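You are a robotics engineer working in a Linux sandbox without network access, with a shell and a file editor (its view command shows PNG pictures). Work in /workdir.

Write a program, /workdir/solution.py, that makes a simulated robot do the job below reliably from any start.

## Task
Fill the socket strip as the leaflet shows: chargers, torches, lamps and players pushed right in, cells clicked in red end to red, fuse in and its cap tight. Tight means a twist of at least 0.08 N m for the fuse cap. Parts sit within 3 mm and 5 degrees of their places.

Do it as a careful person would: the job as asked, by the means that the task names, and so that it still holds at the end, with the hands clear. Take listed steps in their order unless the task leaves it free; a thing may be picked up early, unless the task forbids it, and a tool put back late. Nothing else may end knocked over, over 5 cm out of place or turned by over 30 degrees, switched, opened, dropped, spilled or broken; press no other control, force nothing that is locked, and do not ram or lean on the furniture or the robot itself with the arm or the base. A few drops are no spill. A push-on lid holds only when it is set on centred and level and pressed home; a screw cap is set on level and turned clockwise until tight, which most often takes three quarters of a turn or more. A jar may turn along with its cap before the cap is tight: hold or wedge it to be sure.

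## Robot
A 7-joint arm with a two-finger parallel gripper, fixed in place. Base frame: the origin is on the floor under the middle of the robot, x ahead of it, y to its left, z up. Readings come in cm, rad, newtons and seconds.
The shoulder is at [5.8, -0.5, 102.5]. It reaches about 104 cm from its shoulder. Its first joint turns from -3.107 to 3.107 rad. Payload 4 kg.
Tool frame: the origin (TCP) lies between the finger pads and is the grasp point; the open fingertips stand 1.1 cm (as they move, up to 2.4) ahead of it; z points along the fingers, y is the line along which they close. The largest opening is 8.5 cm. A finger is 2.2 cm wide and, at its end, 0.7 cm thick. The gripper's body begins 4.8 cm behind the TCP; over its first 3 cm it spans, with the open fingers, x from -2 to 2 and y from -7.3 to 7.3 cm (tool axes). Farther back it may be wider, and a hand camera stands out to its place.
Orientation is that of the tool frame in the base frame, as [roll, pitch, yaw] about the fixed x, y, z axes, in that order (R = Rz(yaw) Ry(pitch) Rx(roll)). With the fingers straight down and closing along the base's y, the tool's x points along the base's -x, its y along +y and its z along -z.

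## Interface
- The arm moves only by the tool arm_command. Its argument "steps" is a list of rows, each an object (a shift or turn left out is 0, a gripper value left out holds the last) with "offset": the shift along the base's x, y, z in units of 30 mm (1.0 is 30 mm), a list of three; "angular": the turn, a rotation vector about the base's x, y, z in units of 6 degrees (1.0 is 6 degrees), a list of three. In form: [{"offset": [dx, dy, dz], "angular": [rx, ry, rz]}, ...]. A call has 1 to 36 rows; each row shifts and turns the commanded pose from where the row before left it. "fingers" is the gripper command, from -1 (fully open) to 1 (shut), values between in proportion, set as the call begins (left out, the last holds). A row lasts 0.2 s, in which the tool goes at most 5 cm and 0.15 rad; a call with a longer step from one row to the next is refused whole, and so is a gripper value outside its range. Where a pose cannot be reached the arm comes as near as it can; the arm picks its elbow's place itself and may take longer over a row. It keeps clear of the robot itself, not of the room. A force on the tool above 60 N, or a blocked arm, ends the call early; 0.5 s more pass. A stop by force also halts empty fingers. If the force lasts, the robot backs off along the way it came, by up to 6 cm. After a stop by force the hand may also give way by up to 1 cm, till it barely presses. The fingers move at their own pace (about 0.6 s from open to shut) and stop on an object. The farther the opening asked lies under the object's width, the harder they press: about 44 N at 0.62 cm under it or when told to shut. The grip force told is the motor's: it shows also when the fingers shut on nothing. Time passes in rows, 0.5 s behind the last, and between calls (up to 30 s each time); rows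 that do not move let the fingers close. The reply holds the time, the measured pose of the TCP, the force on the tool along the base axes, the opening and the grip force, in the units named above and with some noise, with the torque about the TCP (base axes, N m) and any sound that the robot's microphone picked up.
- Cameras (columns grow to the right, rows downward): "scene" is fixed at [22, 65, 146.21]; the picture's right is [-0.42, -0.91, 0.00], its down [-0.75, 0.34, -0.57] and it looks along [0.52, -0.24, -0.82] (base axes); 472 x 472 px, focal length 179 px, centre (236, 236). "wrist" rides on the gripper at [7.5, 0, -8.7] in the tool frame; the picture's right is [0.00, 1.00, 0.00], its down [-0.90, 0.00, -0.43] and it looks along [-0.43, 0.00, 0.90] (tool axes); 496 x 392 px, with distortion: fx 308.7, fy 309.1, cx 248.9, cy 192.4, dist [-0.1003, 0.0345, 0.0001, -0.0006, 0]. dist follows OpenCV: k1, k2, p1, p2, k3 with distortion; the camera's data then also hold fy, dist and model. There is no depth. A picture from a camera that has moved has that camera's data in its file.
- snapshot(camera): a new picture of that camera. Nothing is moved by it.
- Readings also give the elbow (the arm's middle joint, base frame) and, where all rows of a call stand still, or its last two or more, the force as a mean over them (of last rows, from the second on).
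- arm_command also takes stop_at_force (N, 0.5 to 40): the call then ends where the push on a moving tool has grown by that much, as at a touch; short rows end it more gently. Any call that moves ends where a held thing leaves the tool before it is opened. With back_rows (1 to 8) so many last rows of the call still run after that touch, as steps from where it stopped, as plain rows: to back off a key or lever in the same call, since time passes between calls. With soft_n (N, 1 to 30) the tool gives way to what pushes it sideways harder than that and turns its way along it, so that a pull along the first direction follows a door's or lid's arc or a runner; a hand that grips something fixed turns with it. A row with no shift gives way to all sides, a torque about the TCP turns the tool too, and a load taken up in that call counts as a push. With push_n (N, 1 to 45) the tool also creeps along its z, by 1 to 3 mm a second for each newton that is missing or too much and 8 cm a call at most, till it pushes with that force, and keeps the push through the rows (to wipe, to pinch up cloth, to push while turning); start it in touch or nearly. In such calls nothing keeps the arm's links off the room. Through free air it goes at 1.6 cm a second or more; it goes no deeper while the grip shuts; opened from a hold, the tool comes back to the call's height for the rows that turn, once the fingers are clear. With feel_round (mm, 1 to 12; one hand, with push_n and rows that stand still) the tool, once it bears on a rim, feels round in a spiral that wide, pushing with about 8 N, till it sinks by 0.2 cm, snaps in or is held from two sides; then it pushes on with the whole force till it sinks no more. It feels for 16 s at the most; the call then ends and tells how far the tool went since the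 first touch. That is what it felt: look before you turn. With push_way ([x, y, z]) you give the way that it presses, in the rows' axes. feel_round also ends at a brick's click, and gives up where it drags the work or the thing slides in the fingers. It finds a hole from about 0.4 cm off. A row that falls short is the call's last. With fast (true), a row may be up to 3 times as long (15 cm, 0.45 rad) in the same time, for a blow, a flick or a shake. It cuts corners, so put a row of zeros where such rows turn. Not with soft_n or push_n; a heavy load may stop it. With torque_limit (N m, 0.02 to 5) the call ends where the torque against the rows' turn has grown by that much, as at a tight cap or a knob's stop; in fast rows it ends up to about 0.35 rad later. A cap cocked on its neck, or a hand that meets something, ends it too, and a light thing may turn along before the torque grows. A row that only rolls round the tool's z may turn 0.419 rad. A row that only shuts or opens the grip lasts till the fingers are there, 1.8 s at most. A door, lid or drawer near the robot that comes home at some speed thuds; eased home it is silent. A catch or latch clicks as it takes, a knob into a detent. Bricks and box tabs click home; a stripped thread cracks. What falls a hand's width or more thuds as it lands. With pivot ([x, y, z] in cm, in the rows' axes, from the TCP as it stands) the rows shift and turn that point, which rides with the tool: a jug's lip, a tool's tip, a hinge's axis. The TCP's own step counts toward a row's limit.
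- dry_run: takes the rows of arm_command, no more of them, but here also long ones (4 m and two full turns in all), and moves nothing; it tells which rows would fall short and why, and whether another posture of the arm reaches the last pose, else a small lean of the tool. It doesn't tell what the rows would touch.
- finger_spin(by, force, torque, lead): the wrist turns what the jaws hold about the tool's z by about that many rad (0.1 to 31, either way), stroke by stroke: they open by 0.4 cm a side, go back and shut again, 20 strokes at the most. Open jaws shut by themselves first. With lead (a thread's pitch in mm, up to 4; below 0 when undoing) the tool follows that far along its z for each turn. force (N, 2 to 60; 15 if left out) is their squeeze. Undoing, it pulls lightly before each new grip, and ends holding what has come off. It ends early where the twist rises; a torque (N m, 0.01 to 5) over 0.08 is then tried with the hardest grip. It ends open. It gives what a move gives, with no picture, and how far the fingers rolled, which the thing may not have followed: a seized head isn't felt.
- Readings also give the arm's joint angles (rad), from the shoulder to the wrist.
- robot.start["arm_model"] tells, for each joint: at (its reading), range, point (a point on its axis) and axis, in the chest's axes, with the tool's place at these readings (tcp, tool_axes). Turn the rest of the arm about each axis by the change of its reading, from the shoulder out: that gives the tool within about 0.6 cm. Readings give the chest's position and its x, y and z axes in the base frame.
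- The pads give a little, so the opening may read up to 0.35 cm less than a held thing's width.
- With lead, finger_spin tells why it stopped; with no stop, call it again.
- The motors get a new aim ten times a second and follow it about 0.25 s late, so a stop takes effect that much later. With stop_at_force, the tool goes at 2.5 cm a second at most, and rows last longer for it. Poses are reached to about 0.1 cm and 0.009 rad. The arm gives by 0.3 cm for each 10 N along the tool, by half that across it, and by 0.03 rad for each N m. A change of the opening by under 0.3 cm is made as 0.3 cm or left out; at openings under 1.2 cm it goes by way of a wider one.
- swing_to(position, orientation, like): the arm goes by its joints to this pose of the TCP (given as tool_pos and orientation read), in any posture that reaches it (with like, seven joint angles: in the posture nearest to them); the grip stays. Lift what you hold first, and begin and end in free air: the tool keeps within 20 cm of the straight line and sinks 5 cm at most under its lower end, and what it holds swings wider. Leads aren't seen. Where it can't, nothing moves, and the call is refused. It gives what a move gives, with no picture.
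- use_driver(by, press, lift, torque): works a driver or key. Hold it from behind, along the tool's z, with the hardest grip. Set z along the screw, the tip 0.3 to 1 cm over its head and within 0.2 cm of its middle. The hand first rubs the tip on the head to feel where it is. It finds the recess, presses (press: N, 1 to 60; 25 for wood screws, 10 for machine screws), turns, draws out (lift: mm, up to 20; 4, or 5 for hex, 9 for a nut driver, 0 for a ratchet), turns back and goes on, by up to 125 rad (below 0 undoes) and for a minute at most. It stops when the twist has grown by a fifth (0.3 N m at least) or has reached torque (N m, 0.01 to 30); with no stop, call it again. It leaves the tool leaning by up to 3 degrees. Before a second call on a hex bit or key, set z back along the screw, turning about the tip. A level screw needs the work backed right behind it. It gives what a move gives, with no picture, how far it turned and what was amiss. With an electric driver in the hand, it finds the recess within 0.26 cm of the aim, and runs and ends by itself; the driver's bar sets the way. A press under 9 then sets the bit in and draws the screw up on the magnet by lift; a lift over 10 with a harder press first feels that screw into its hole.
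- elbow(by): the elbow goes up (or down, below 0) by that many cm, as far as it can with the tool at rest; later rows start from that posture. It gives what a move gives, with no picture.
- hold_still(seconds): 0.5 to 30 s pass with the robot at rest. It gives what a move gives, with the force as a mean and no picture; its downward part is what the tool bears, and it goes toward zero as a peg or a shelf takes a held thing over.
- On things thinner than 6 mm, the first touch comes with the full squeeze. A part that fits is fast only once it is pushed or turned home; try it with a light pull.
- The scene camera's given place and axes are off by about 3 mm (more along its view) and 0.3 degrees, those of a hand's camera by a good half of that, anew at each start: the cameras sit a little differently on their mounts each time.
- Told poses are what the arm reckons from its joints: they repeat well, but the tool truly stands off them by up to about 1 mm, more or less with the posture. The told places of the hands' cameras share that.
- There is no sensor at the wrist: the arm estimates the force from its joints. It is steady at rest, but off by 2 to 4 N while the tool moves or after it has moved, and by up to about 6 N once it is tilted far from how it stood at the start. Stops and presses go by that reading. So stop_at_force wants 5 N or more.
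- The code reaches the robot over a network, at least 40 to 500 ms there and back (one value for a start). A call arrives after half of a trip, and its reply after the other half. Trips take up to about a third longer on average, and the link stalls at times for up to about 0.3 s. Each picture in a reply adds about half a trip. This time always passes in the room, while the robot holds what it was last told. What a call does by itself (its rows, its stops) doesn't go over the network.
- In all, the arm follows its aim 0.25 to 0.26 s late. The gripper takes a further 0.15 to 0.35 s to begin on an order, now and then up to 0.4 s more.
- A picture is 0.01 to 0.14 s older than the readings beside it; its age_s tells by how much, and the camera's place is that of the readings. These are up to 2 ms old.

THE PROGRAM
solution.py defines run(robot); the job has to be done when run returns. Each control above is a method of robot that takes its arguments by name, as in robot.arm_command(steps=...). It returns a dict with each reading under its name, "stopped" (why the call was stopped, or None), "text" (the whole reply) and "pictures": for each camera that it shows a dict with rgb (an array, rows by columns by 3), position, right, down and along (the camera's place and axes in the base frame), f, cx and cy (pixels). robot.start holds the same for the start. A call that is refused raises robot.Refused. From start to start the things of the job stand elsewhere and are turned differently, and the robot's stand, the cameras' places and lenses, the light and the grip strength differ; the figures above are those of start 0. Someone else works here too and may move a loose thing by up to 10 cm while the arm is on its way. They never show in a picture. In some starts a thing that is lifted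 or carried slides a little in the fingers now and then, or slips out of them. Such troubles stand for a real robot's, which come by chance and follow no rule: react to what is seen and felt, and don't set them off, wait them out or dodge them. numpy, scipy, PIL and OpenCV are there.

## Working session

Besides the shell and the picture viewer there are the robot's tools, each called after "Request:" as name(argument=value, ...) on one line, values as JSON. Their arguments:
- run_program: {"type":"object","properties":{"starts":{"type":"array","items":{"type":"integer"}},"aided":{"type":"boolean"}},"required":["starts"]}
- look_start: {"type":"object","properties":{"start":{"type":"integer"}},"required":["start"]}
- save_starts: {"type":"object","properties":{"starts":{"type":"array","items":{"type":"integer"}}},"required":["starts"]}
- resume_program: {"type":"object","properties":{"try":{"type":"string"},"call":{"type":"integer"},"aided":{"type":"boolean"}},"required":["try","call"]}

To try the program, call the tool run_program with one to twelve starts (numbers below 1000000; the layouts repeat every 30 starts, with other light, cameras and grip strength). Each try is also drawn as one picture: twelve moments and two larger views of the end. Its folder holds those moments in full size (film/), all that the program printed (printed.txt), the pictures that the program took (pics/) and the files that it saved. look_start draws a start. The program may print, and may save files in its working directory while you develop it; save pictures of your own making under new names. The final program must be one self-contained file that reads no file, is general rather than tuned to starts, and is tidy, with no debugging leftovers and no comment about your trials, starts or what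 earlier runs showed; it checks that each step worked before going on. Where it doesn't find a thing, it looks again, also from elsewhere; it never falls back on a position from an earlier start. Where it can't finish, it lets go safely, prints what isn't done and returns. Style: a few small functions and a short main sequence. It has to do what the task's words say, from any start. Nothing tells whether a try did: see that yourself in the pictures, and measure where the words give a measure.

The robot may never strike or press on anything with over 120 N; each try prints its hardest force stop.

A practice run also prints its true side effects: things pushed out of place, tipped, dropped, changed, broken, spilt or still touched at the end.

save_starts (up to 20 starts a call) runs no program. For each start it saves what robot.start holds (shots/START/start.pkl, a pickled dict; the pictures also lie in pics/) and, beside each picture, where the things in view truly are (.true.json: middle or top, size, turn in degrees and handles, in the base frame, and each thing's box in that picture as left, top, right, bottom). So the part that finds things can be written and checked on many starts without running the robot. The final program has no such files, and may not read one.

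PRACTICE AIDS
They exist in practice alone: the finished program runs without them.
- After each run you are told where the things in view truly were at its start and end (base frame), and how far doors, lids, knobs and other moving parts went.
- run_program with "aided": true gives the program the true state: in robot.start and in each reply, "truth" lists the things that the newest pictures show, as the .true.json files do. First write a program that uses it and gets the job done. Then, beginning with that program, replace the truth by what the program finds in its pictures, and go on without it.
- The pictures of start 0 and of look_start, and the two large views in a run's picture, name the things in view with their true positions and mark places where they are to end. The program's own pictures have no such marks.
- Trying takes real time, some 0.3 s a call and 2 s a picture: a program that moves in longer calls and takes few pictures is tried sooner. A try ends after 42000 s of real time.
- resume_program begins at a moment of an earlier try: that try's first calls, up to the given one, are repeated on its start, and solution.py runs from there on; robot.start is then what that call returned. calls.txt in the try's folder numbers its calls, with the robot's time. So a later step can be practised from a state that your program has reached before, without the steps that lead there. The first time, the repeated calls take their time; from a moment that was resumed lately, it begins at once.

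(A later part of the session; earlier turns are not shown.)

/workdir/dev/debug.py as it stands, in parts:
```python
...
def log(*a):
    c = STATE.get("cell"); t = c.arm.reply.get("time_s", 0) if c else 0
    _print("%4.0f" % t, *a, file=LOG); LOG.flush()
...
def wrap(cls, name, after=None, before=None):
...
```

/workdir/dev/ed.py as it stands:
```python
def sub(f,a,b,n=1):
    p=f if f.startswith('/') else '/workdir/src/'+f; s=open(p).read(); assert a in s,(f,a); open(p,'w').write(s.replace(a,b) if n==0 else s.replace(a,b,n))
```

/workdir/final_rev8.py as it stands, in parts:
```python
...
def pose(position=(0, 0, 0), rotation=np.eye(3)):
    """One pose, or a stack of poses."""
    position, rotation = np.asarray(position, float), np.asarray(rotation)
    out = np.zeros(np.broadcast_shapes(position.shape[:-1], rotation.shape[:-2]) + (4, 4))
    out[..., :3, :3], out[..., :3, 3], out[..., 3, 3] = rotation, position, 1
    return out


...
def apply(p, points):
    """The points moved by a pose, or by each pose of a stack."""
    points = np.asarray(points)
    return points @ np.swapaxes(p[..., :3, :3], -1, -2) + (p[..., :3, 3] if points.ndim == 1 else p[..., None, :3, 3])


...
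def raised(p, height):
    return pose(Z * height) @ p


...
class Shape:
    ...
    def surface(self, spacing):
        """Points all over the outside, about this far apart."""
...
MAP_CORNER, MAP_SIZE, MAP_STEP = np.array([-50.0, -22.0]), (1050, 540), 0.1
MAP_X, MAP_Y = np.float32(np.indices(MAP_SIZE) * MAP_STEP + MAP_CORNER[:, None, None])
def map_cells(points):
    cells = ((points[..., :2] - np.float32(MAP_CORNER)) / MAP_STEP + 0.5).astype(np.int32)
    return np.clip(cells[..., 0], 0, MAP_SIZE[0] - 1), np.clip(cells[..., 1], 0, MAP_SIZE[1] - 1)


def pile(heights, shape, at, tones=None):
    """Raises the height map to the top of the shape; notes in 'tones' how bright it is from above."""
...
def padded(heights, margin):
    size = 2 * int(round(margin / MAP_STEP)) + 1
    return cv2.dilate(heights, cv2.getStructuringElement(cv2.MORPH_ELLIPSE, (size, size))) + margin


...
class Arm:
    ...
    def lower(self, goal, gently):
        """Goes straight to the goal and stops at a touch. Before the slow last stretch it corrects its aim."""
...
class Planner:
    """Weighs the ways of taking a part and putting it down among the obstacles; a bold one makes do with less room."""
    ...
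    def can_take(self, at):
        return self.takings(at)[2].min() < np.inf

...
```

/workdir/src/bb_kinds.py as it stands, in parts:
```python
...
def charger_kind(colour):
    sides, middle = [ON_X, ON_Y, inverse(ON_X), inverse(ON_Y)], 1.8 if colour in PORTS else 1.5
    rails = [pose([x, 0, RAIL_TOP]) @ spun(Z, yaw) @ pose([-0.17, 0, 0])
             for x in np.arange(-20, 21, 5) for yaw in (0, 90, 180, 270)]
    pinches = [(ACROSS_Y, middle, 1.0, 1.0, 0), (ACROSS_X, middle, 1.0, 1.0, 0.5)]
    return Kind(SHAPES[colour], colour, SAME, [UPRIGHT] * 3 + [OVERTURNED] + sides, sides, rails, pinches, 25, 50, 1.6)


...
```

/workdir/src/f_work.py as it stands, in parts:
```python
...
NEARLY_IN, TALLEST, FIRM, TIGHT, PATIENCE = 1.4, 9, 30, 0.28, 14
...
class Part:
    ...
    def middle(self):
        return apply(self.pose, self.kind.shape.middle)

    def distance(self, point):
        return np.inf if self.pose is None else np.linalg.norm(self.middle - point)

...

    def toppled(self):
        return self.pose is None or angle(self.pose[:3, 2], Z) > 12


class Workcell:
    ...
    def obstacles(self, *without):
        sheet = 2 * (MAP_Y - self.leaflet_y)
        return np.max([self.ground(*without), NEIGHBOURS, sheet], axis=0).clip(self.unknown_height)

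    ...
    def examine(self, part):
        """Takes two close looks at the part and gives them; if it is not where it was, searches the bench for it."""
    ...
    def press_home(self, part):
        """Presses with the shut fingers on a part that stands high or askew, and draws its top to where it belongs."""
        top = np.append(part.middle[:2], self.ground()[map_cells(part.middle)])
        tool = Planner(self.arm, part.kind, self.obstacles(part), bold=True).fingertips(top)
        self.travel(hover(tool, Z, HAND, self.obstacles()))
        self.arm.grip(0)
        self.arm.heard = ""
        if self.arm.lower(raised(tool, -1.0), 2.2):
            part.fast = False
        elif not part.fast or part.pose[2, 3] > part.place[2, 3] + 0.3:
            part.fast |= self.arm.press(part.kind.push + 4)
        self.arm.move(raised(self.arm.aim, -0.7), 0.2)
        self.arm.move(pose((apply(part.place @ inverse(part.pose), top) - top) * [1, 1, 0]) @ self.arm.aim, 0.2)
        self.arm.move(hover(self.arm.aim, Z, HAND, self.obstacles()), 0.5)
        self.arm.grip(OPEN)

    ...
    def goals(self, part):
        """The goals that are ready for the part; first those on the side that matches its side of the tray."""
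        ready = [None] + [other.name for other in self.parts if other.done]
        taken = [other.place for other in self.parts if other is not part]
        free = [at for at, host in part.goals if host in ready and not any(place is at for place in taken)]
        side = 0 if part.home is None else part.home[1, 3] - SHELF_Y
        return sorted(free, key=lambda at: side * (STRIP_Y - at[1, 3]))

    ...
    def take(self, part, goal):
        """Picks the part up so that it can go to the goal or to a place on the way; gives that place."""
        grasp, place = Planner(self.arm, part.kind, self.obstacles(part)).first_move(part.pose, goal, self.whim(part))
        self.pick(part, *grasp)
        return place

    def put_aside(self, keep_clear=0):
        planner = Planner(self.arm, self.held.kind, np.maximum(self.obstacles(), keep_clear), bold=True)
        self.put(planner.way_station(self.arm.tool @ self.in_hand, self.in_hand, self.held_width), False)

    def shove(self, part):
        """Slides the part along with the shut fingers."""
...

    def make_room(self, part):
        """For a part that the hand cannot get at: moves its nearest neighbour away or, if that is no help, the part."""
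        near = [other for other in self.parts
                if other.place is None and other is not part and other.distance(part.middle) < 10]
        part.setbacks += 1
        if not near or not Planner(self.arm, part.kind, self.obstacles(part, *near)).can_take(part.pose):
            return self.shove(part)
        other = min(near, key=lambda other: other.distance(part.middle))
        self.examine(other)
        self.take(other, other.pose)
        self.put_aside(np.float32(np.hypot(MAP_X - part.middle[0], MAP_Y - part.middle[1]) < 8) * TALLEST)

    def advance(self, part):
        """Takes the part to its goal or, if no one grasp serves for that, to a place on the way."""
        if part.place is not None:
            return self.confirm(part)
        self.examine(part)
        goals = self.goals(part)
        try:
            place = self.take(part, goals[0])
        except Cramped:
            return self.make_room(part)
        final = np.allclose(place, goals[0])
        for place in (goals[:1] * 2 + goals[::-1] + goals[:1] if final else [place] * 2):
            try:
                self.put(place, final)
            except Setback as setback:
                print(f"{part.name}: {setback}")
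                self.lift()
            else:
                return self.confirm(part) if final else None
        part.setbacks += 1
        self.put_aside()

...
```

```bash
cd /workdir; for s in 110 111 112 113 114 115 116 117 118 119; do echo "== $s"; cut -c1-150 runs/037_start$s/printed.txt | head -14; done; cat dev/debug.py; cat dev/offline.py
```

```text
== 110
All parts are in.
== 111
cell 1: it left the fingers
cell 1: it slipped out of the fingers
red torch: it does not sit in its place
All parts are in.
== 112
All parts are in.
== 113
All parts are in.
== 114
black charger: it left the fingers
black charger: it slipped out of the fingers
teal charger: it has slid too far to be carried
teal charger: it does not sit in its place
All parts are in.
== 115
All parts are in.
== 116
All parts are in.
== 117
fuse: it does not sit in its place
fuse: it was not found
fuse: the arm was stopped on its way (stopped in row 9: the arm was blocked (arm near the robot's body); the commanded pose is now the measured one)
fuse: it was not found
fuse: it was not found
purple charger: it left the fingers
purple charger: it slipped out of the fingers
teal charger: it has slid too far to be carried
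Not done: fuse, fuse cap.
== 118
teal charger: it has been moved
pink player: it cannot be put there as it is held
pink player: it cannot be put there as it is held
pink player: it cannot be put there as it is held
pink player: it cannot be put there as it is held
yellow torch: the fingers closed to 6.04 cm, not 6.9 cm
All parts are in.
== 119
yellow torch: the fingers closed to 6.04 cm, not 6.9 cm
yellow torch: the fingers closed to 0.12 cm, not 1.2 cm
All parts are in.


# ================= development logging (not part of the final program)
import pickle, time, traceback
np.set_printoptions(precision=2, suppress=True, linewidth=200)
LOG = open("log.txt", "w"); META = []; TRUTH = {}; STATE = {}
_print = print
def log(*a):
    c = STATE.get("cell"); t = c.arm.reply.get("time_s", 0) if c else 0
    _print("%4.0f" % t, *a, file=LOG); LOG.flush()
def print(*a):
    log("PRINT", *a)
    if a[0].startswith(("Not done", "All parts", "Stopped")): _print(*a)
def tw(e): return np.concatenate([e[:3, 3], np.degrees(turn_vector(e[:3, :3]))])
def describe(at):
    return "%s lean %.0f slant %.0f yaw %.0f" % (at[:3, 3], angle(at[:3, 2], -Z), 90 - angle(at[:3, 1], Z), np.degrees(np.arctan2(at[1, 0], at[0, 0])))
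def true_err(c, part, at):
    if at is None: return ""
    mid = apply(at, part.kind.shape.middle); key = "rechargeable" if part.name.startswith("cell") else "fuse cap" if part.name == "fuse cap" else part.name.split()[0]
    T = [t for t in TRUTH.get("last") or [] if (t["name"] == "fuse" if part.name == "fuse" else t["name"].startswith(key))]
    s = "at %s tilt %.0f" % (mid, angle(at[:3, 2], Z))
    if not T: return s
    t = min(T, key=lambda t: np.linalg.norm(apply(inverse(c.arm.bench), t["centre"]) - mid))
    return s + " err %s true tilt %d" % (mid - apply(inverse(c.arm.bench), t["centre"]), t["tilt"])
class Spy:
    def __init__(s, robot): s.robot, s.start, s.Refused, s.n = robot, robot.start, robot.Refused, 0
    def __getattr__(s, name):
        def call(**kw):
            r = getattr(s.robot, name)(**kw); s.n += 1
            if r.get("truth") is not None:
                TRUTH["last"] = r["truth"] + [t for t in TRUTH.get("last") or [] if t["name"] not in [u["name"] for u in r["truth"]]]
            known = ('stopped','text','time_s','tool_pos','orientation','ft_force','ft_torque','width','finger_force','joint angles','elbow','pictures','truth','chest position','chest axes',"joints allow a turn about the tool's z of",'mean force','stops so far')
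            more = {k: v for k, v in r.items() if k not in known and 'stopped' not in k}
            if name != "snapshot" and (r["stopped"] and "stop_at_force" not in kw or more or "push_n" in kw or name == "elbow"):
                log("      #%d" % s.n, name, "z %.2f" % (r["tool_pos"][2] - STATE["cell"].arm.bench[2, 3]), "F", r["ft_force"], "Tz", r["ft_torque"][2], "w", r["width"], (r["stopped"] or "")[:70], str(more or "").replace("the tool went since the first touch", "went")[:330])
            return r
        return call
def wrap(cls, name, after=None, before=None):
    if not hasattr(cls, name): return
    old = getattr(cls, name)
    def new(self, *a, **k):
        memo = before(self, *a, **k) if before else None; t = time.process_time()
        r = old(self, *a, **k); STATE["cpu"] = time.process_time() - t
        if after: after(self, r, memo, *a, **k)
        return r
    setattr(cls, name, new)
def saw(c, v, memo, *a):
    META.append(dict(v2=1, call=c.robot.n, pose=v.pose, tool=v.tool, told=v.told, width=c.arm.width, white=c.white, bench=c.arm.bench, mount=c.mount, truth=TRUTH.get("last"),
                     parts=[(p.name, p.pose, p.done) for p in c.parts], shift=c.camera_shift, held=c.held and c.held.name, in_hand=c.in_hand)); v.number = len(META) - 1
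    pickle.dump(META, open("meta.pkl", "wb"))
wrap(Workcell, "__init__", lambda c, r, m, *a: STATE.update(cell=c))
wrap(Workcell, "look", saw)
wrap(Workcell, "calibrate", lambda c, r, m, *a: log("bench", tw(c.arm.bench), "mount", tw(c.mount), "white", c.white))
_locate = locate
def locate(*a):
    r = _locate(*a); STATE["score"] = r[0]; return r
_agreement = agreement
def agreement(*a, **k):
    r = STATE["agree"] = _agreement(*a, **k); return r
wrap(Workcell, "find", lambda c, r, m, part, views, enough: log("  find" if len(views) == 2 else "  glimpse", part.name, "%.2f" % STATE["score"], true_err(c, part, part.pose), "views", [v.number for v in views][-2:]))
wrap(Workcell, "in_view", lambda c, r, m, part: log("  in_view %.2f" % STATE["agree"][0], part.name, true_err(c, part, part.pose), "view", len(META) - 1))
wrap(Workcell, "advance", None, lambda c, part: log("== FIT", part.name, "#%d" % c.robot.n, "view", len(META) - 1))
wrap(Workcell, "press_home", None, lambda c, part: log("  PRESS HOME", part.name, part.fast, tw(inverse(pose(part.place[:3, 3])) @ part.pose @ inverse(pose(rotation=part.place[:3, :3])))))
wrap(Workcell, "confirm", lambda c, r, m, part: log("  confirmed", part.name, true_err(c, part, part.place)))
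wrap(Workcell, "make_room", None, lambda c, part: log("  MAKE ROOM"))
wrap(Planner, "shove", lambda p, r, m, *a: log("  SHOVE", describe(r[0]), "by", (r[1] - r[0])[:3, 3], "%.1fs" % STATE["cpu"]))
wrap(Workcell, "survey", None, lambda c: log("== SURVEY #%d" % c.robot.n))
wrap(Arm, "swing", lambda a, r, m, goal: log("  swing", r, describe(goal), m, "->", a.reply["joint angles"]), lambda a, goal: a.reply["joint angles"])
wrap(Arm, "tap", lambda a, r, m, touch: log("      tap", touch[:2, 3], "z %.2f" % r, "F", a.reply["ft_force"][2]))
wrap(Arm, "lower", lambda a, r, m, goal, g: log("      lower", r, "off", (a.tool - goal)[:3, 3], "%.1f" % swing_angle(a.tool, goal), "F", a.reply["ft_force"][2], "J", np.array(a.reply["joint angles"])))
_move = Arm.move
def move(a, goal, step=2.5, **o):
    r = _move(a, goal, step, **o)
    if step == 0.17: STATE.setdefault("press", []).append("%.2f/%.0f" % (a.tool[2, 3], a.reply["ft_force"][2]))
    return r
Arm.move = move
wrap(Arm, "press", lambda a, r, m, *f: log("      press", " ".join(STATE.pop("press", [])), "end %.2f/%.0f" % (a.tool[2, 3], a.reply["ft_force"][2]), a.heard))
def hold_note(c, r, m):
    s = STATE["agree"]
    log("  hold %.2f best %.2f at %.1f" % (s[:5].max(), s.max(), s.argmax() * 0.1 - 0.2), "SLID" if r else "", "w", c.arm.width, true_err(c, c.held, META[-1]["tool"] @ c.in_hand), "view", len(META) - 1)
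wrap(Workcell, "see_hold", hold_note, lambda c: c.in_hand)
wrap(Planner, "first_move", lambda p, r, m, at, goal, *a: log("  plan", describe(r[0][0]), "w", r[0][2], "askew %.0f" % (0 if p.kind.twins is ROUND else swing_angle(r[0][0] @ r[0][1], at)), "-> goal" if np.allclose(r[1], goal) else "-> %s" % tw(r[1]), "%.1fs" % STATE["cpu"]))
wrap(Workcell, "carry", lambda c, r, m, *a: log("  put", describe(r)))
_run = run
def run(robot):
    try: _run(Spy(robot))
    except Exception: log(traceback.format_exc()); raise
    log("END cpu %.0f" % time.process_time(), "setbacks", {p.name: p.setbacks for p in STATE["cell"].parts if p.setbacks})
def restored(robot, run_dir, view):
    m = pickle.load(open("/workdir/runs/%s/meta.pkl" % run_dir, "rb"))[view]; steps = leaflet()
    start = dict(robot.start); s0 = pickle.load(open("/workdir/shots/%d/start.pkl" % (int(run_dir.split("start")[1]) % 30), "rb"))
    spy = Spy(robot); spy.start = {**s0, **start, "pictures": s0["pictures"]}
    c = Workcell(spy, [p for s in steps for p in s]); c.arm.bench, c.mount, c.white, c.unknown_height = m["bench"], m["mount"], m["white"], 0
    c.camera_shift = m.get("shift", pose(-(s0["pictures"]["wrist"]["position"] - (pose(s0["tool_pos"], Rotation.from_euler("xyz", s0["orientation"]).as_matrix()) @ CAMERA)[:3, 3])))
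    for p, (n, at, done) in zip(c.parts, m["parts"]):
        p.pose, p.done, p.home = at, done, at
        if done: p.pose = p.place = min((g for g, _ in p.goals), key=lambda g: abs(g - at).sum()); p.fast = True
        if n == m["held"] and not done and not c.held: c.held, c.in_hand, c.held_width, c.sag = p, m["in_hand"], round(m["width"], 1), 0
    return c, steps
def say(c, tag=""):
    r = c.arm.reply; _print(tag, c.arm.tool[:3, 3], "F", r["ft_force"], "T", r["ft_torque"], "w", r["width"], r.get("heard", ""), (r["stopped"] or "")[:60])

def part_named(c, name): return next(p for p in c.parts if p.name == name)
def force(c):
    c.arm.reply = c.robot.hold_still(seconds=0.6); return c.arm.bench[:3, :3].T @ c.arm.reply["ft_force"]
# calibrate a run of the final build (no meta.pkl) from its pictures
exec(open('/workdir/dev/lib.py').read())
class Off:
    def __init__(s,run):
        s.run=run; s.ns=sorted(int(os.path.basename(f).split('_')[0]) for f in glob.glob(f'/workdir/runs/{run}/pics/*_wrist.png'))[1:]
        s.bench,s.mount,s.white=np.eye(4),np.eye(4),None; rng=np.random.default_rng(0)
        v=s.raw(s.ns[1]); s.bench,_=likely_bench(v,rng); V=[s.view(n) for n in s.ns[2:7]]
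        s.bench,s.mount,fit=calibrated(V,s.bench,np.eye(4)); s.white=np.median([strip_white(v) for v in V],axis=0)
    def raw(s,n):
        f=f'/workdir/runs/{s.run}/pics/%03d_wrist.png'%n; pic=json.load(open(f[:-3]+'json')); pic['rgb']=cv2.imread(f)[...,::-1]; return View(pic)
    def view(s,n,width=8.5):
        v=s.raw(n); v.pose,v.tool=(inverse(s.bench)@v.told@e for e in (s.mount,inverse(CAMERA)))
        v=v.without([apply(v.tool,q) for sh in (fingers(width),PALM) for _,q in sh.solids],9 if s.white is None else 4)
        v.balance(strip_white(v) if s.white is None else s.white); return v
```

```bash
cd /workdir; grep -l . runs/*/log.txt | wc -l; grep -H -A12 -E "plan .* w (6\.9|6\.5|6\.6|7\.0) " runs/0[23]*/log.txt | grep -E "plan|closed to|hold|PRINT" | cut -c1-190 | head -40; grep -h "closed to" runs/*/log.txt runs/*/printed.txt | sed 's/^ *[0-9]* PRINT //' | sort | uniq -c | sort -rn | head -30
```

```text
49
runs/023_start2/log.txt:1332   plan [-22.56  -4.66   2.26] lean 5 slant -5 yaw 92 w 6.9 askew 8 -> [  36.6   -13.      1.05 -100.84   41.77  100.84] 1.6s
runs/023_start2/log.txt-1345 PRINT yellow torch: the fingers closed to 6.17 cm, not 6.9 cm
runs/023_start2/log.txt:1385   plan [-22.4   -4.77   2.28] lean 11 slant -6 yaw 92 w 6.9 askew 0 -> [  36.6   -13.      1.05 -100.84   41.77  100.84] 1.3s
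runs/023_start2/log.txt-1401   hold 0.54 best 0.54 at 0.0  w 6.86 at [-22.55  -4.51   4.91] tilt 84 err [-0.02  0.03  0.01] true tilt 85 view 155
runs/023_start2/log.txt-1409   hold 0.63 best 0.63 at -0.1  w 6.86 at [ 34.72 -11.03   3.39] tilt 90 err [-0.04 -0.02 -0.01] true tilt 91 view 156
runs/023_start2/log.txt-1424   plan [ 33.88 -10.12   2.94] lean 39 slant 1 yaw -43 w 2.0 askew 0 -> [-23.61  -8.5    1.6    0.     0.     0.  ] 1.4s
runs/023_start8/log.txt: 761   plan [-15.98  -4.73   2.32] lean 5 slant 5 yaw 89 w 6.9 askew 8 -> [ 34.8   -8.65   1.05  69.28  69.28 -69.28] 1.6s
runs/023_start8/log.txt- 778   hold 0.59 best 0.59 at 0.2  w 7.03 at [-15.87  -4.72   5.31] tilt 85 err [-0.04  0.01  0.01] true tilt 85 view 95
runs/023_start8/log.txt- 785   hold 0.54 best 0.54 at 0.0  w 7.03 at [ 34.78 -11.25   2.96] tilt 90 err [-0.02 -0.06  0.06] true tilt 90 view 96
runs/023_start8/log.txt- 798   plan [ 34.58 -12.99   2.9 ] lean 45 slant -0 yaw -97 w 2.0 askew 0 -> goal 0.1s
runs/023_start8/log.txt- 816   hold 0.64 best 0.64 at -0.1  w 1.99 at [ 34.83 -11.16   2.87] tilt 85 err [-0.11  0.02 -0.03] true tilt 85 view 100
runs/023_start9/log.txt: 935   plan [-25.43  -4.3    2.32] lean 6 slant 6 yaw 79 w 6.9 askew 0 -> [-33.     2.65   1.05  69.28  69.28 -69.28] 1.5s
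runs/023_start9/log.txt- 952   hold 0.55 best 0.55 at 0.0  w 6.88 at [-25.47  -4.67   4.35] tilt 84 err [-0.01  0.    0.05] true tilt 85 view 114
runs/023_start9/log.txt- 956   hold 0.54 best 0.54 at 0.1  w 6.88 at [-33.01   0.03   3.1 ] tilt 90 err [ 0.02 -0.03 -0.  ] true tilt 91 view 115
runs/023_start9/log.txt- 970   plan [-32.98  -1.57   2.7 ] lean 49 slant -0 yaw -91 w 2.0 askew 0 -> goal 0.3s
runs/023_start9/log.txt- 990   hold 0.53 best 0.53 at -0.1  w 2.01 at [-32.83   0.22   2.98] tilt 89 err [-0.02  0.09  0.18] true tilt 85 view 119
runs/027_start0/log.txt: 904   plan [-23.93  -5.07   2.27] lean 5 slant -5 yaw 92 w 6.9 askew 0 -> [  35.25    3.5     1.05 -127.28    0.    127.28] 1.7s
runs/027_start0/log.txt- 917   hold 0.56 best 0.56 at -0.1  w 6.91 at [-24.17  -5.15   3.72] tilt 85 err [ 0.01  0.02 -0.08] true tilt 85 view 120
runs/027_start0/log.txt- 925   hold 0.61 best 0.61 at 0.0  w 6.91 at [32.65  3.59  3.09] tilt 90 err [-0.02  0.08 -0.01] true tilt 90 view 121
runs/027_start0/log.txt- 937   plan [30.08  3.47  2.99] lean 25 slant 0 yaw 0 w 2.1 askew 0 -> [-8.61 -8.5   1.6   0.    0.    0.  ] 1.7s
runs/027_start0/log.txt- 953   hold 0.59 best 0.59 at 0.2  w 2.08 at [32.71  3.51  2.75] tilt 85 err [-0.03  0.07 -0.05] true tilt 85 view 125
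runs/027_start4/log.txt:1007   plan [16.6   4.41  2.41] lean 10 slant 1 yaw 88 w 6.9 askew 8 -> [30.9   5.3   1.05 84.92 35.18 35.18] 1.8s
runs/027_start4/log.txt-1027   hold 0.53 best 0.53 at 0.1  w 6.94 at [16.52  5.14  8.98] tilt 90 err [ 0.05  0.14 -0.02] true tilt 89 view 122
runs/027_start4/log.txt-1031   hold 0.53 best 0.53 at -0.2  w 6.94 at [32.6   3.44  3.12] tilt 90 err [0.13 0.02 0.02] true tilt 90 view 123
runs/027_start4/log.txt-1044   plan [33.87  1.95  2.98] lean 49 slant -0 yaw 127 w 1.3 askew 0 -> [-23.61  -8.5    1.6    0.     0.     0.  ] 0.2s
runs/027_start4/log.txt-1059   hold 0.59 best 0.59 at -0.1  w 1.21 at [32.6   3.51  2.99] tilt 90 err [ 0.03 -0.01 -0.01] true tilt 89 view 127
runs/027_start4/log.txt:1310   plan [-23.99  -4.86   2.32] lean 11 slant -5 yaw 96 w 6.9 askew 0 -> [ 35.5   -4.25   1.05  69.28  69.28 -69.28] 2.3s
runs/027_start4/log.txt-1327   hold 0.58 best 0.58 at 0.2  w 6.9 at [-24.1   -4.99   4.8 ] tilt 85 err [ 0.01 -0.01  0.01] true tilt 85 view 158
runs/027_start4/log.txt-1335   hold 0.60 best 0.60 at 0.1  w 6.9 at [35.47 -6.88  3.03] tilt 90 err [ 0.08 -0.    0.02] true tilt 90 view 159
runs/027_start4/log.txt-1353   plan [35.43 -8.62  2.9 ] lean 45 slant 0 yaw -91 w 2.0 askew 0 -> goal 0.3s
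runs/027_start4/log.txt-1370   hold 0.54 best 0.54 at 0.0  w 1.99 at [35.4  -6.76  2.78] tilt 85 err [ 0.01 -0.08 -0.03] true tilt 85 view 163
runs/027_start5/log.txt: 872   plan [-13.94 -12.65   2.28] lean 5 slant -5 yaw 94 w 6.9 askew 0 -> [ 32.7    6.05   1.05  69.28  69.28 -69.28] 2.2s
runs/027_start5/log.txt- 887   hold 0.76 best 0.76 at 0.1  w 6.87 at [-14.04 -12.25   3.81] tilt 85 err [ 0.05 -0.02  0.  ] true tilt 85 view 108
runs/027_start5/log.txt- 895   hold 0.64 best 0.64 at 0.0  w 6.87 at [32.56  3.5   2.95] tilt 89 err [ 0.15 -0.03 -0.03] true tilt 90 view 109
runs/027_start5/log.txt- 914   plan [32.67  1.98  3.07] lean 35 slant -0 yaw -90 w 2.0 askew 0 -> goal 0.2s
runs/027_start5/log.txt- 930   hold 0.53 best 0.53 at 0.0  w 2.01 at [32.73  3.47  2.8 ] tilt 85 err [ 0.04 -0.06  0.01] true tilt 85 view 113
runs/027_start7/log.txt:1164   plan [-13.8  -12.82   2.27] lean 5 slant 5 yaw 94 w 6.9 askew 0 -> [ 35.5   -4.25   1.05  69.28  69.28 -69.28] 2.4s
runs/027_start7/log.txt-1182   hold 0.68 best 0.68 at -0.1  w 6.87 at [-13.76 -12.3    3.87] tilt 85 err [ 0.03  0.18 -0.03] true tilt 85 view 161
runs/027_start7/log.txt-1189   hold 0.67 best 0.67 at 0.0  w 6.87 at [35.43 -6.77  3.08] tilt 90 err [ 0.15  0.05 -0.03] true tilt 91 view 162
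runs/027_start7/log.txt-1204   plan [35.47 -8.31  3.06] lean 35 slant 0 yaw -89 w 2.0 askew 0 -> goal 0.2s
     10 cell 4: the fingers closed to 0.0 cm, not 1.4 cm
      4 red torch: the fingers closed to 6.04 cm, not 6.9 cm
      2 yellow torch: the fingers closed to 6.16 cm, not 6.9 cm
      2 yellow torch: the fingers closed to 6.04 cm, not 6.9 cm
      2 red torch: the fingers closed to 6.08 cm, not 6.9 cm
      2 red torch: the fingers closed to 5.98 cm, not 6.9 cm
      2 red torch: the fingers closed to 0.0 cm, not 1.2 cm
      2 green lamp: the fingers closed to 0.0 cm, not 1.2 cm
      2 fuse cap: the fingers closed to 0.0 cm, not 2.6 cm
      2 cell 4: the fingers closed to 1.81 cm, not 1.4 cm
      1 yellow torch: the fingers closed to 6.17 cm, not 6.9 cm
      1 yellow torch: the fingers closed to 6.09 cm, not 6.9 cm
      1 yellow torch: the fingers closed to 6.08 cm, not 6.9 cm
      1 yellow torch: the fingers closed to 0.12 cm, not 1.2 cm
      1 cell 4: the fingers closed to 1.83 cm, not 1.4 cm
      1 cell 4: the fingers closed to 1.72 cm, not 1.4 cm
      1 cell 2: the fingers closed to 0.0 cm, not 1.4 cm
      1 black charger: the fingers closed to 5.96 cm, not 5.2 cm
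```

```bash
cd /workdir; for r in runs/03[134]_*; do echo -n "$(basename $r): "; grep -E "find fuse [0-9]" $r/log.txt | awk '{printf "%s ", $4}'; echo -n " | cap "; grep -E "find fuse cap" $r/log.txt | awk '{printf "%s ", $5}';  echo -n " | PH "; grep -c "PRESS HOME" $r/log.txt; done; grep -h "PRESS HOME" runs/03[134]_*/log.txt | cut -c1-120
```

```text
031_start10: 0.68 0.64  | cap 0.86 0.89  | PH 1
031_start11: 0.72 0.66  | cap 0.86 0.86  | PH 0
031_start12: 0.76 0.71  | cap 0.87 0.89  | PH 1
031_start13: 0.76 0.60  | cap 0.81 0.89  | PH 0
031_start14: 0.74 0.65  | cap 0.81 0.84 0.88  | PH 0
031_start15: 0.74 0.65  | cap 0.70 0.80  | PH 0
031_start16: 0.73 0.66  | cap 0.87 0.88  | PH 0
031_start17: 0.75 0.61  | cap 0.83 0.91  | PH 0
033_start18: 0.78 0.69  | cap 0.87 1.04  | PH 0
033_start19: 0.74 0.84  | cap 0.87 0.92  | PH 1
033_start20: 0.76 0.76  | cap 0.83 0.82 1.04  | PH 1
033_start21: 0.77 0.76  | cap 0.83 1.00  | PH 1
033_start22: 0.77 0.72  | cap 0.88 0.94  | PH 0
033_start23: 0.76 0.78  | cap 0.87 1.00  | PH 0
034_start24: 0.74 0.75  | cap 0.87 1.03  | PH 1
034_start25: 0.75 0.79  | cap 0.82 1.02  | PH 2
034_start26: 0.75 0.77  | cap 0.88 1.00  | PH 1
034_start27: 0.76 0.67  | cap 0.89 1.02  | PH 0
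034_start28: 0.77 0.82  | cap 0.85 1.05  | PH 0
034_start29: 0.76 0.79  | cap 0.84 1.04  | PH 1
1706   PRESS HOME blue player [ 0.  0.  0.  0. -4.  0.]
1408   PRESS HOME blue player [ 0.    0.    0.    2.   -4.   -0.07]
1536   PRESS HOME blue player True [ 0.  0.  0.  0. -4.  0.]
1563   PRESS HOME blue player True [ 0.    0.    0.    2.   -4.   -0.07]
1230   PRESS HOME green lamp True [0. 0. 0. 0. 4. 0.]
1228   PRESS HOME green lamp True [0.   0.   0.12 0.   4.   0.  ]
 387   PRESS HOME black charger False [0. 0. 0. 0. 0. 0.]
1332   PRESS HOME green lamp True [0. 0. 0. 0. 4. 0.]
1324   PRESS HOME green lamp True [0. 0. 0. 0. 4. 0.]
1392   PRESS HOME blue player True [ 0.    0.    0.12  2.   -4.   -0.07]
```

```bash
cd /workdir; cp -r src src_old11; cat dev/ed.py; cat > /tmp/e9.py <<'EOF'
exec(open('/workdir/dev/ed.py').read())
sub('f_work.py', '''        if self.arm.lower(raised(tool, -1.0), 2.2):
            part.fast = False
        elif not part.fast or part.pose[2, 3] > part.place[2, 3] + 0.3:
''', '''        high = part.pose[2, 3] - part.place[2, 3]
        if self.arm.lower(raised(tool, -1.0 - high), 2.2 + high):
            part.fast = False
        elif not part.fast or high > 0.3:
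''')
sub('f_work.py', '''    def make_room(self, part):
        """For a part that the hand cannot get at: moves its nearest neighbour away or, if that is no help, the part."""
        near = [other for other in self.parts
                if other.place is None and other is not part and other.distance(part.middle) < 10]
        part.setbacks += 1
        if not near or not Planner(self.arm, part.kind, self.obstacles(part, *near)).can_take(part.pose):
            return self.shove(part)
        other = min(near, key=lambda other: other.distance(part.middle))
        self.examine(other)
        self.take(other, other.pose)
        self.put_aside(np.float32(np.hypot(MAP_X - part.middle[0], MAP_Y - part.middle[1]) < 8) * TALLEST)
''', '''    def loose_near(self, spot, part):
        """The loose parts round the spot, other than this one; the nearest first."""
        near = [other for other in self.parts if other.place is None and other is not part and other.distance(spot) < 10]
        return sorted(near, key=lambda other: other.distance(spot))

    def clear_away(self, part, spot):
        """Puts the part down well away from the spot or, if it cannot be taken, slides it along."""
        self.examine(part)
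        try:
            self.take(part, part.pose)
        except Cramped:
            return self.shove(part)
        self.put_aside(np.float32(np.hypot(MAP_X - spot[0], MAP_Y - spot[1]) < 8) * TALLEST)

    def make_room(self, part):
        """For a part that the hand cannot get at: moves its nearest neighbour away or, if that is no help, the part."""
        near = self.loose_near(part.middle, part)
        part.setbacks += 1
        if near and Planner(self.arm, part.kind, self.obstacles(part, *near)).can_take(part.pose):
            return self.clear_away(near[0], part.middle)
        self.shove(part)
''')
sub('f_work.py', '''        goals = self.goals(part)
        try:
''', '''        goals = self.goals(part)
        for other in self.loose_near(goals[0][:3, 3], part):
            if other.blocks(apply(goals[0], part.kind.shape.surface(0.7))):
                return self.clear_away(other, goals[0][:3, 3])
        try:
''')
sub('f_work.py', '''    def toppled(self):
''', '''    def blocks(self, points):
        """Whether the part lies at or over any of the points, or nearly."""
        heights = padded(pile(np.zeros(MAP_SIZE, np.float32), self.kind.shape, self.pose), 0.8)
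        return (points[:, 2] < heights[map_cells(points)]).any()

    def toppled(self):
''')
sub('bb_kinds.py', 'pinches, 25, 50, 1.6)', 'pinches, 25, 46, 1.6)')
EOF
python /tmp/e9.py; awk 'length>120{print FILENAME": "FNR": "length}' src/*.py; cat dev/x.py | head -40; cat dev/build.py
```

```text
def sub(f,a,b,n=1):
    p=f if f.startswith('/') else '/workdir/src/'+f; s=open(p).read(); assert a in s,(f,a); open(p,'w').write(s.replace(a,b) if n==0 else s.replace(a,b,n))
src/f_work.py: 387: 121
_leaflet = leaflet
def run(robot):
    steps = leaflet(); cell = Workcell(Spy(robot), [p for s in steps for p in s])
    try:
        cell.find_bench()
        for p in steps[0]: p.moves = PATIENCE - 2
        for step in steps[:3]: cell.fit(step)
    except Exception: log(traceback.format_exc())
import glob,sys
s=''.join(open(f).read() for f in sorted(glob.glob('/workdir/src/*.py')))
for extra in sys.argv[1:]: s+=open(f'/workdir/dev/{extra}.py').read()
open('/workdir/solution.py','w').write(s); compile(s,'solution.py','exec'); print(len(s.splitlines()),'lines')
```

```bash
cd /workdir; python - <<'EOF'
exec(open('/workdir/dev/ed.py').read())
sub('f_work.py', '''        near = [other for other in self.parts if other.place is None and other is not part and other.distance(spot) < 10]
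        return sorted(near, key=lambda other: other.distance(spot))
''', '''        loose = [other for other in self.parts if other.place is None and other is not part]
        return sorted((other for other in loose if other.distance(spot) < 10), key=lambda other: other.distance(spot))
''')
EOF
awk 'length>120{print FILENAME": "FNR": "length}' src/*.py; grep -h PRINT runs/03[134]_*/log.txt | sed 's/^ *[0-9]* PRINT //' | sed 's/^[a-z]* \(charger\|torch\|lamp\|player\)/\1/; s/^cell [0-9]/cell/' | sort | uniq -c | sort -rn
cat >> dev/debug.py <<'EOF'
wrap(Workcell, "clear_away", None, lambda c, part, spot: log("  CLEAR AWAY", part.name, spot))
EOF
python dev/build.py debug
```

```text
     18 All parts are in.
     12 charger: it did not click in
     11 charger: it was not found
     10 torch: it was not found
      5 torch: it did not click in
      4 torch: it slipped out of the fingers
      4 cell: it did not click in
      3 torch: it did not go down into its place
      3 charger: it slipped out of the fingers
      3 cell: it slipped out of the fingers
      2 player: it slipped out of the fingers
      2 lamp: it does not sit in its place
      2 charger: the arm was stopped on its way (stopped in row 6: the arm was blocked; the commanded pose is now the measured one)
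      2 charger: it did not go down into its place
      1 torch: the fingers met something on their way down
      1 torch: the fingers closed to 6.09 cm, not 6.9 cm
      1 torch: the fingers closed to 6.08 cm, not 6.9 cm
      1 torch: the arm was stopped on its way (stopped in row 6: the held thing left the tool; the commanded pose is now the measured one)
      1 torch: the arm was stopped on its way (stopped in row 14: the held thing left the tool; the commanded pose is now the measured one)
      1 torch: the arm was stopped on its way (stopped in row 13: the held thing left the tool; the commanded pose is now the measured one)
      1 torch: it has been moved
      1 fuse cap: it has been moved
      1 charger: the fingers closed to 5.96 cm, not 5.2 cm
      1 charger: the arm was stopped on its way (stopped in row 7: the held thing left the tool; the commanded pose is now the measured one)
      1 charger: the arm was stopped on its way (stopped in row 7: the arm was blocked; the commanded pose is now the measured one)
      1 charger: the arm was stopped on its way (stopped in row 6: the held thing left the tool; the commanded pose is now the measured one)
      1 charger: the arm was stopped on its way (stopped in row 13: the held thing left the tool; the commanded pose is now the measured one)
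      1 cell: the fingers closed to 0.0 cm, not 1.4 cm
      1 cell: the arm was stopped on its way (stopped in row 9: the held thing left the tool; the commanded pose is now the measured one)
      1 cell: the arm was stopped on its way (stopped in row 8: the held thing left the tool; the commanded pose is now the measured one)
      1 cell: the arm was stopped on its way (stopped in row 5: the held thing left the tool; the commanded pose is now the measured one)
      1 Not done: yellow torch.
      1 Not done: teal charger, cell 2, cell 4.
1882 lines
```

```bash
cd /workdir; grep -c "did not click in" runs/03[134]_*/log.txt | grep -v ":0"; grep -H "did not click in" runs/03[134]_*/log.txt | cut -c1-100
```

```text
runs/031_start10/log.txt:8
runs/031_start13/log.txt:1
runs/031_start16/log.txt:8
runs/034_start28/log.txt:4
runs/031_start10/log.txt: 370 PRINT black charger: it did not click in
runs/031_start10/log.txt: 390 PRINT black charger: it did not click in
runs/031_start10/log.txt: 413 PRINT black charger: it did not click in
runs/031_start10/log.txt: 435 PRINT black charger: it did not click in
runs/031_start10/log.txt: 764 PRINT black charger: it did not click in
runs/031_start10/log.txt: 792 PRINT black charger: it did not click in
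runs/031_start10/log.txt: 821 PRINT black charger: it did not click in
runs/031_start10/log.txt: 848 PRINT black charger: it did not click in
runs/031_start13/log.txt:2460 PRINT yellow torch: it did not click in
runs/031_start16/log.txt: 402 PRINT black charger: it did not click in
runs/031_start16/log.txt: 428 PRINT black charger: it did not click in
runs/031_start16/log.txt: 452 PRINT black charger: it did not click in
runs/031_start16/log.txt: 475 PRINT black charger: it did not click in
runs/031_start16/log.txt:1904 PRINT yellow torch: it did not click in
runs/031_start16/log.txt:2016 PRINT yellow torch: it did not click in
runs/031_start16/log.txt:2074 PRINT yellow torch: it did not click in
runs/031_start16/log.txt:2099 PRINT yellow torch: it did not click in
runs/034_start28/log.txt:5031 PRINT cell 2: it did not click in
runs/034_start28/log.txt:5049 PRINT cell 2: it did not click in
runs/034_start28/log.txt:5067 PRINT cell 2: it did not click in
runs/034_start28/log.txt:5084 PRINT cell 2: it did not click in
```

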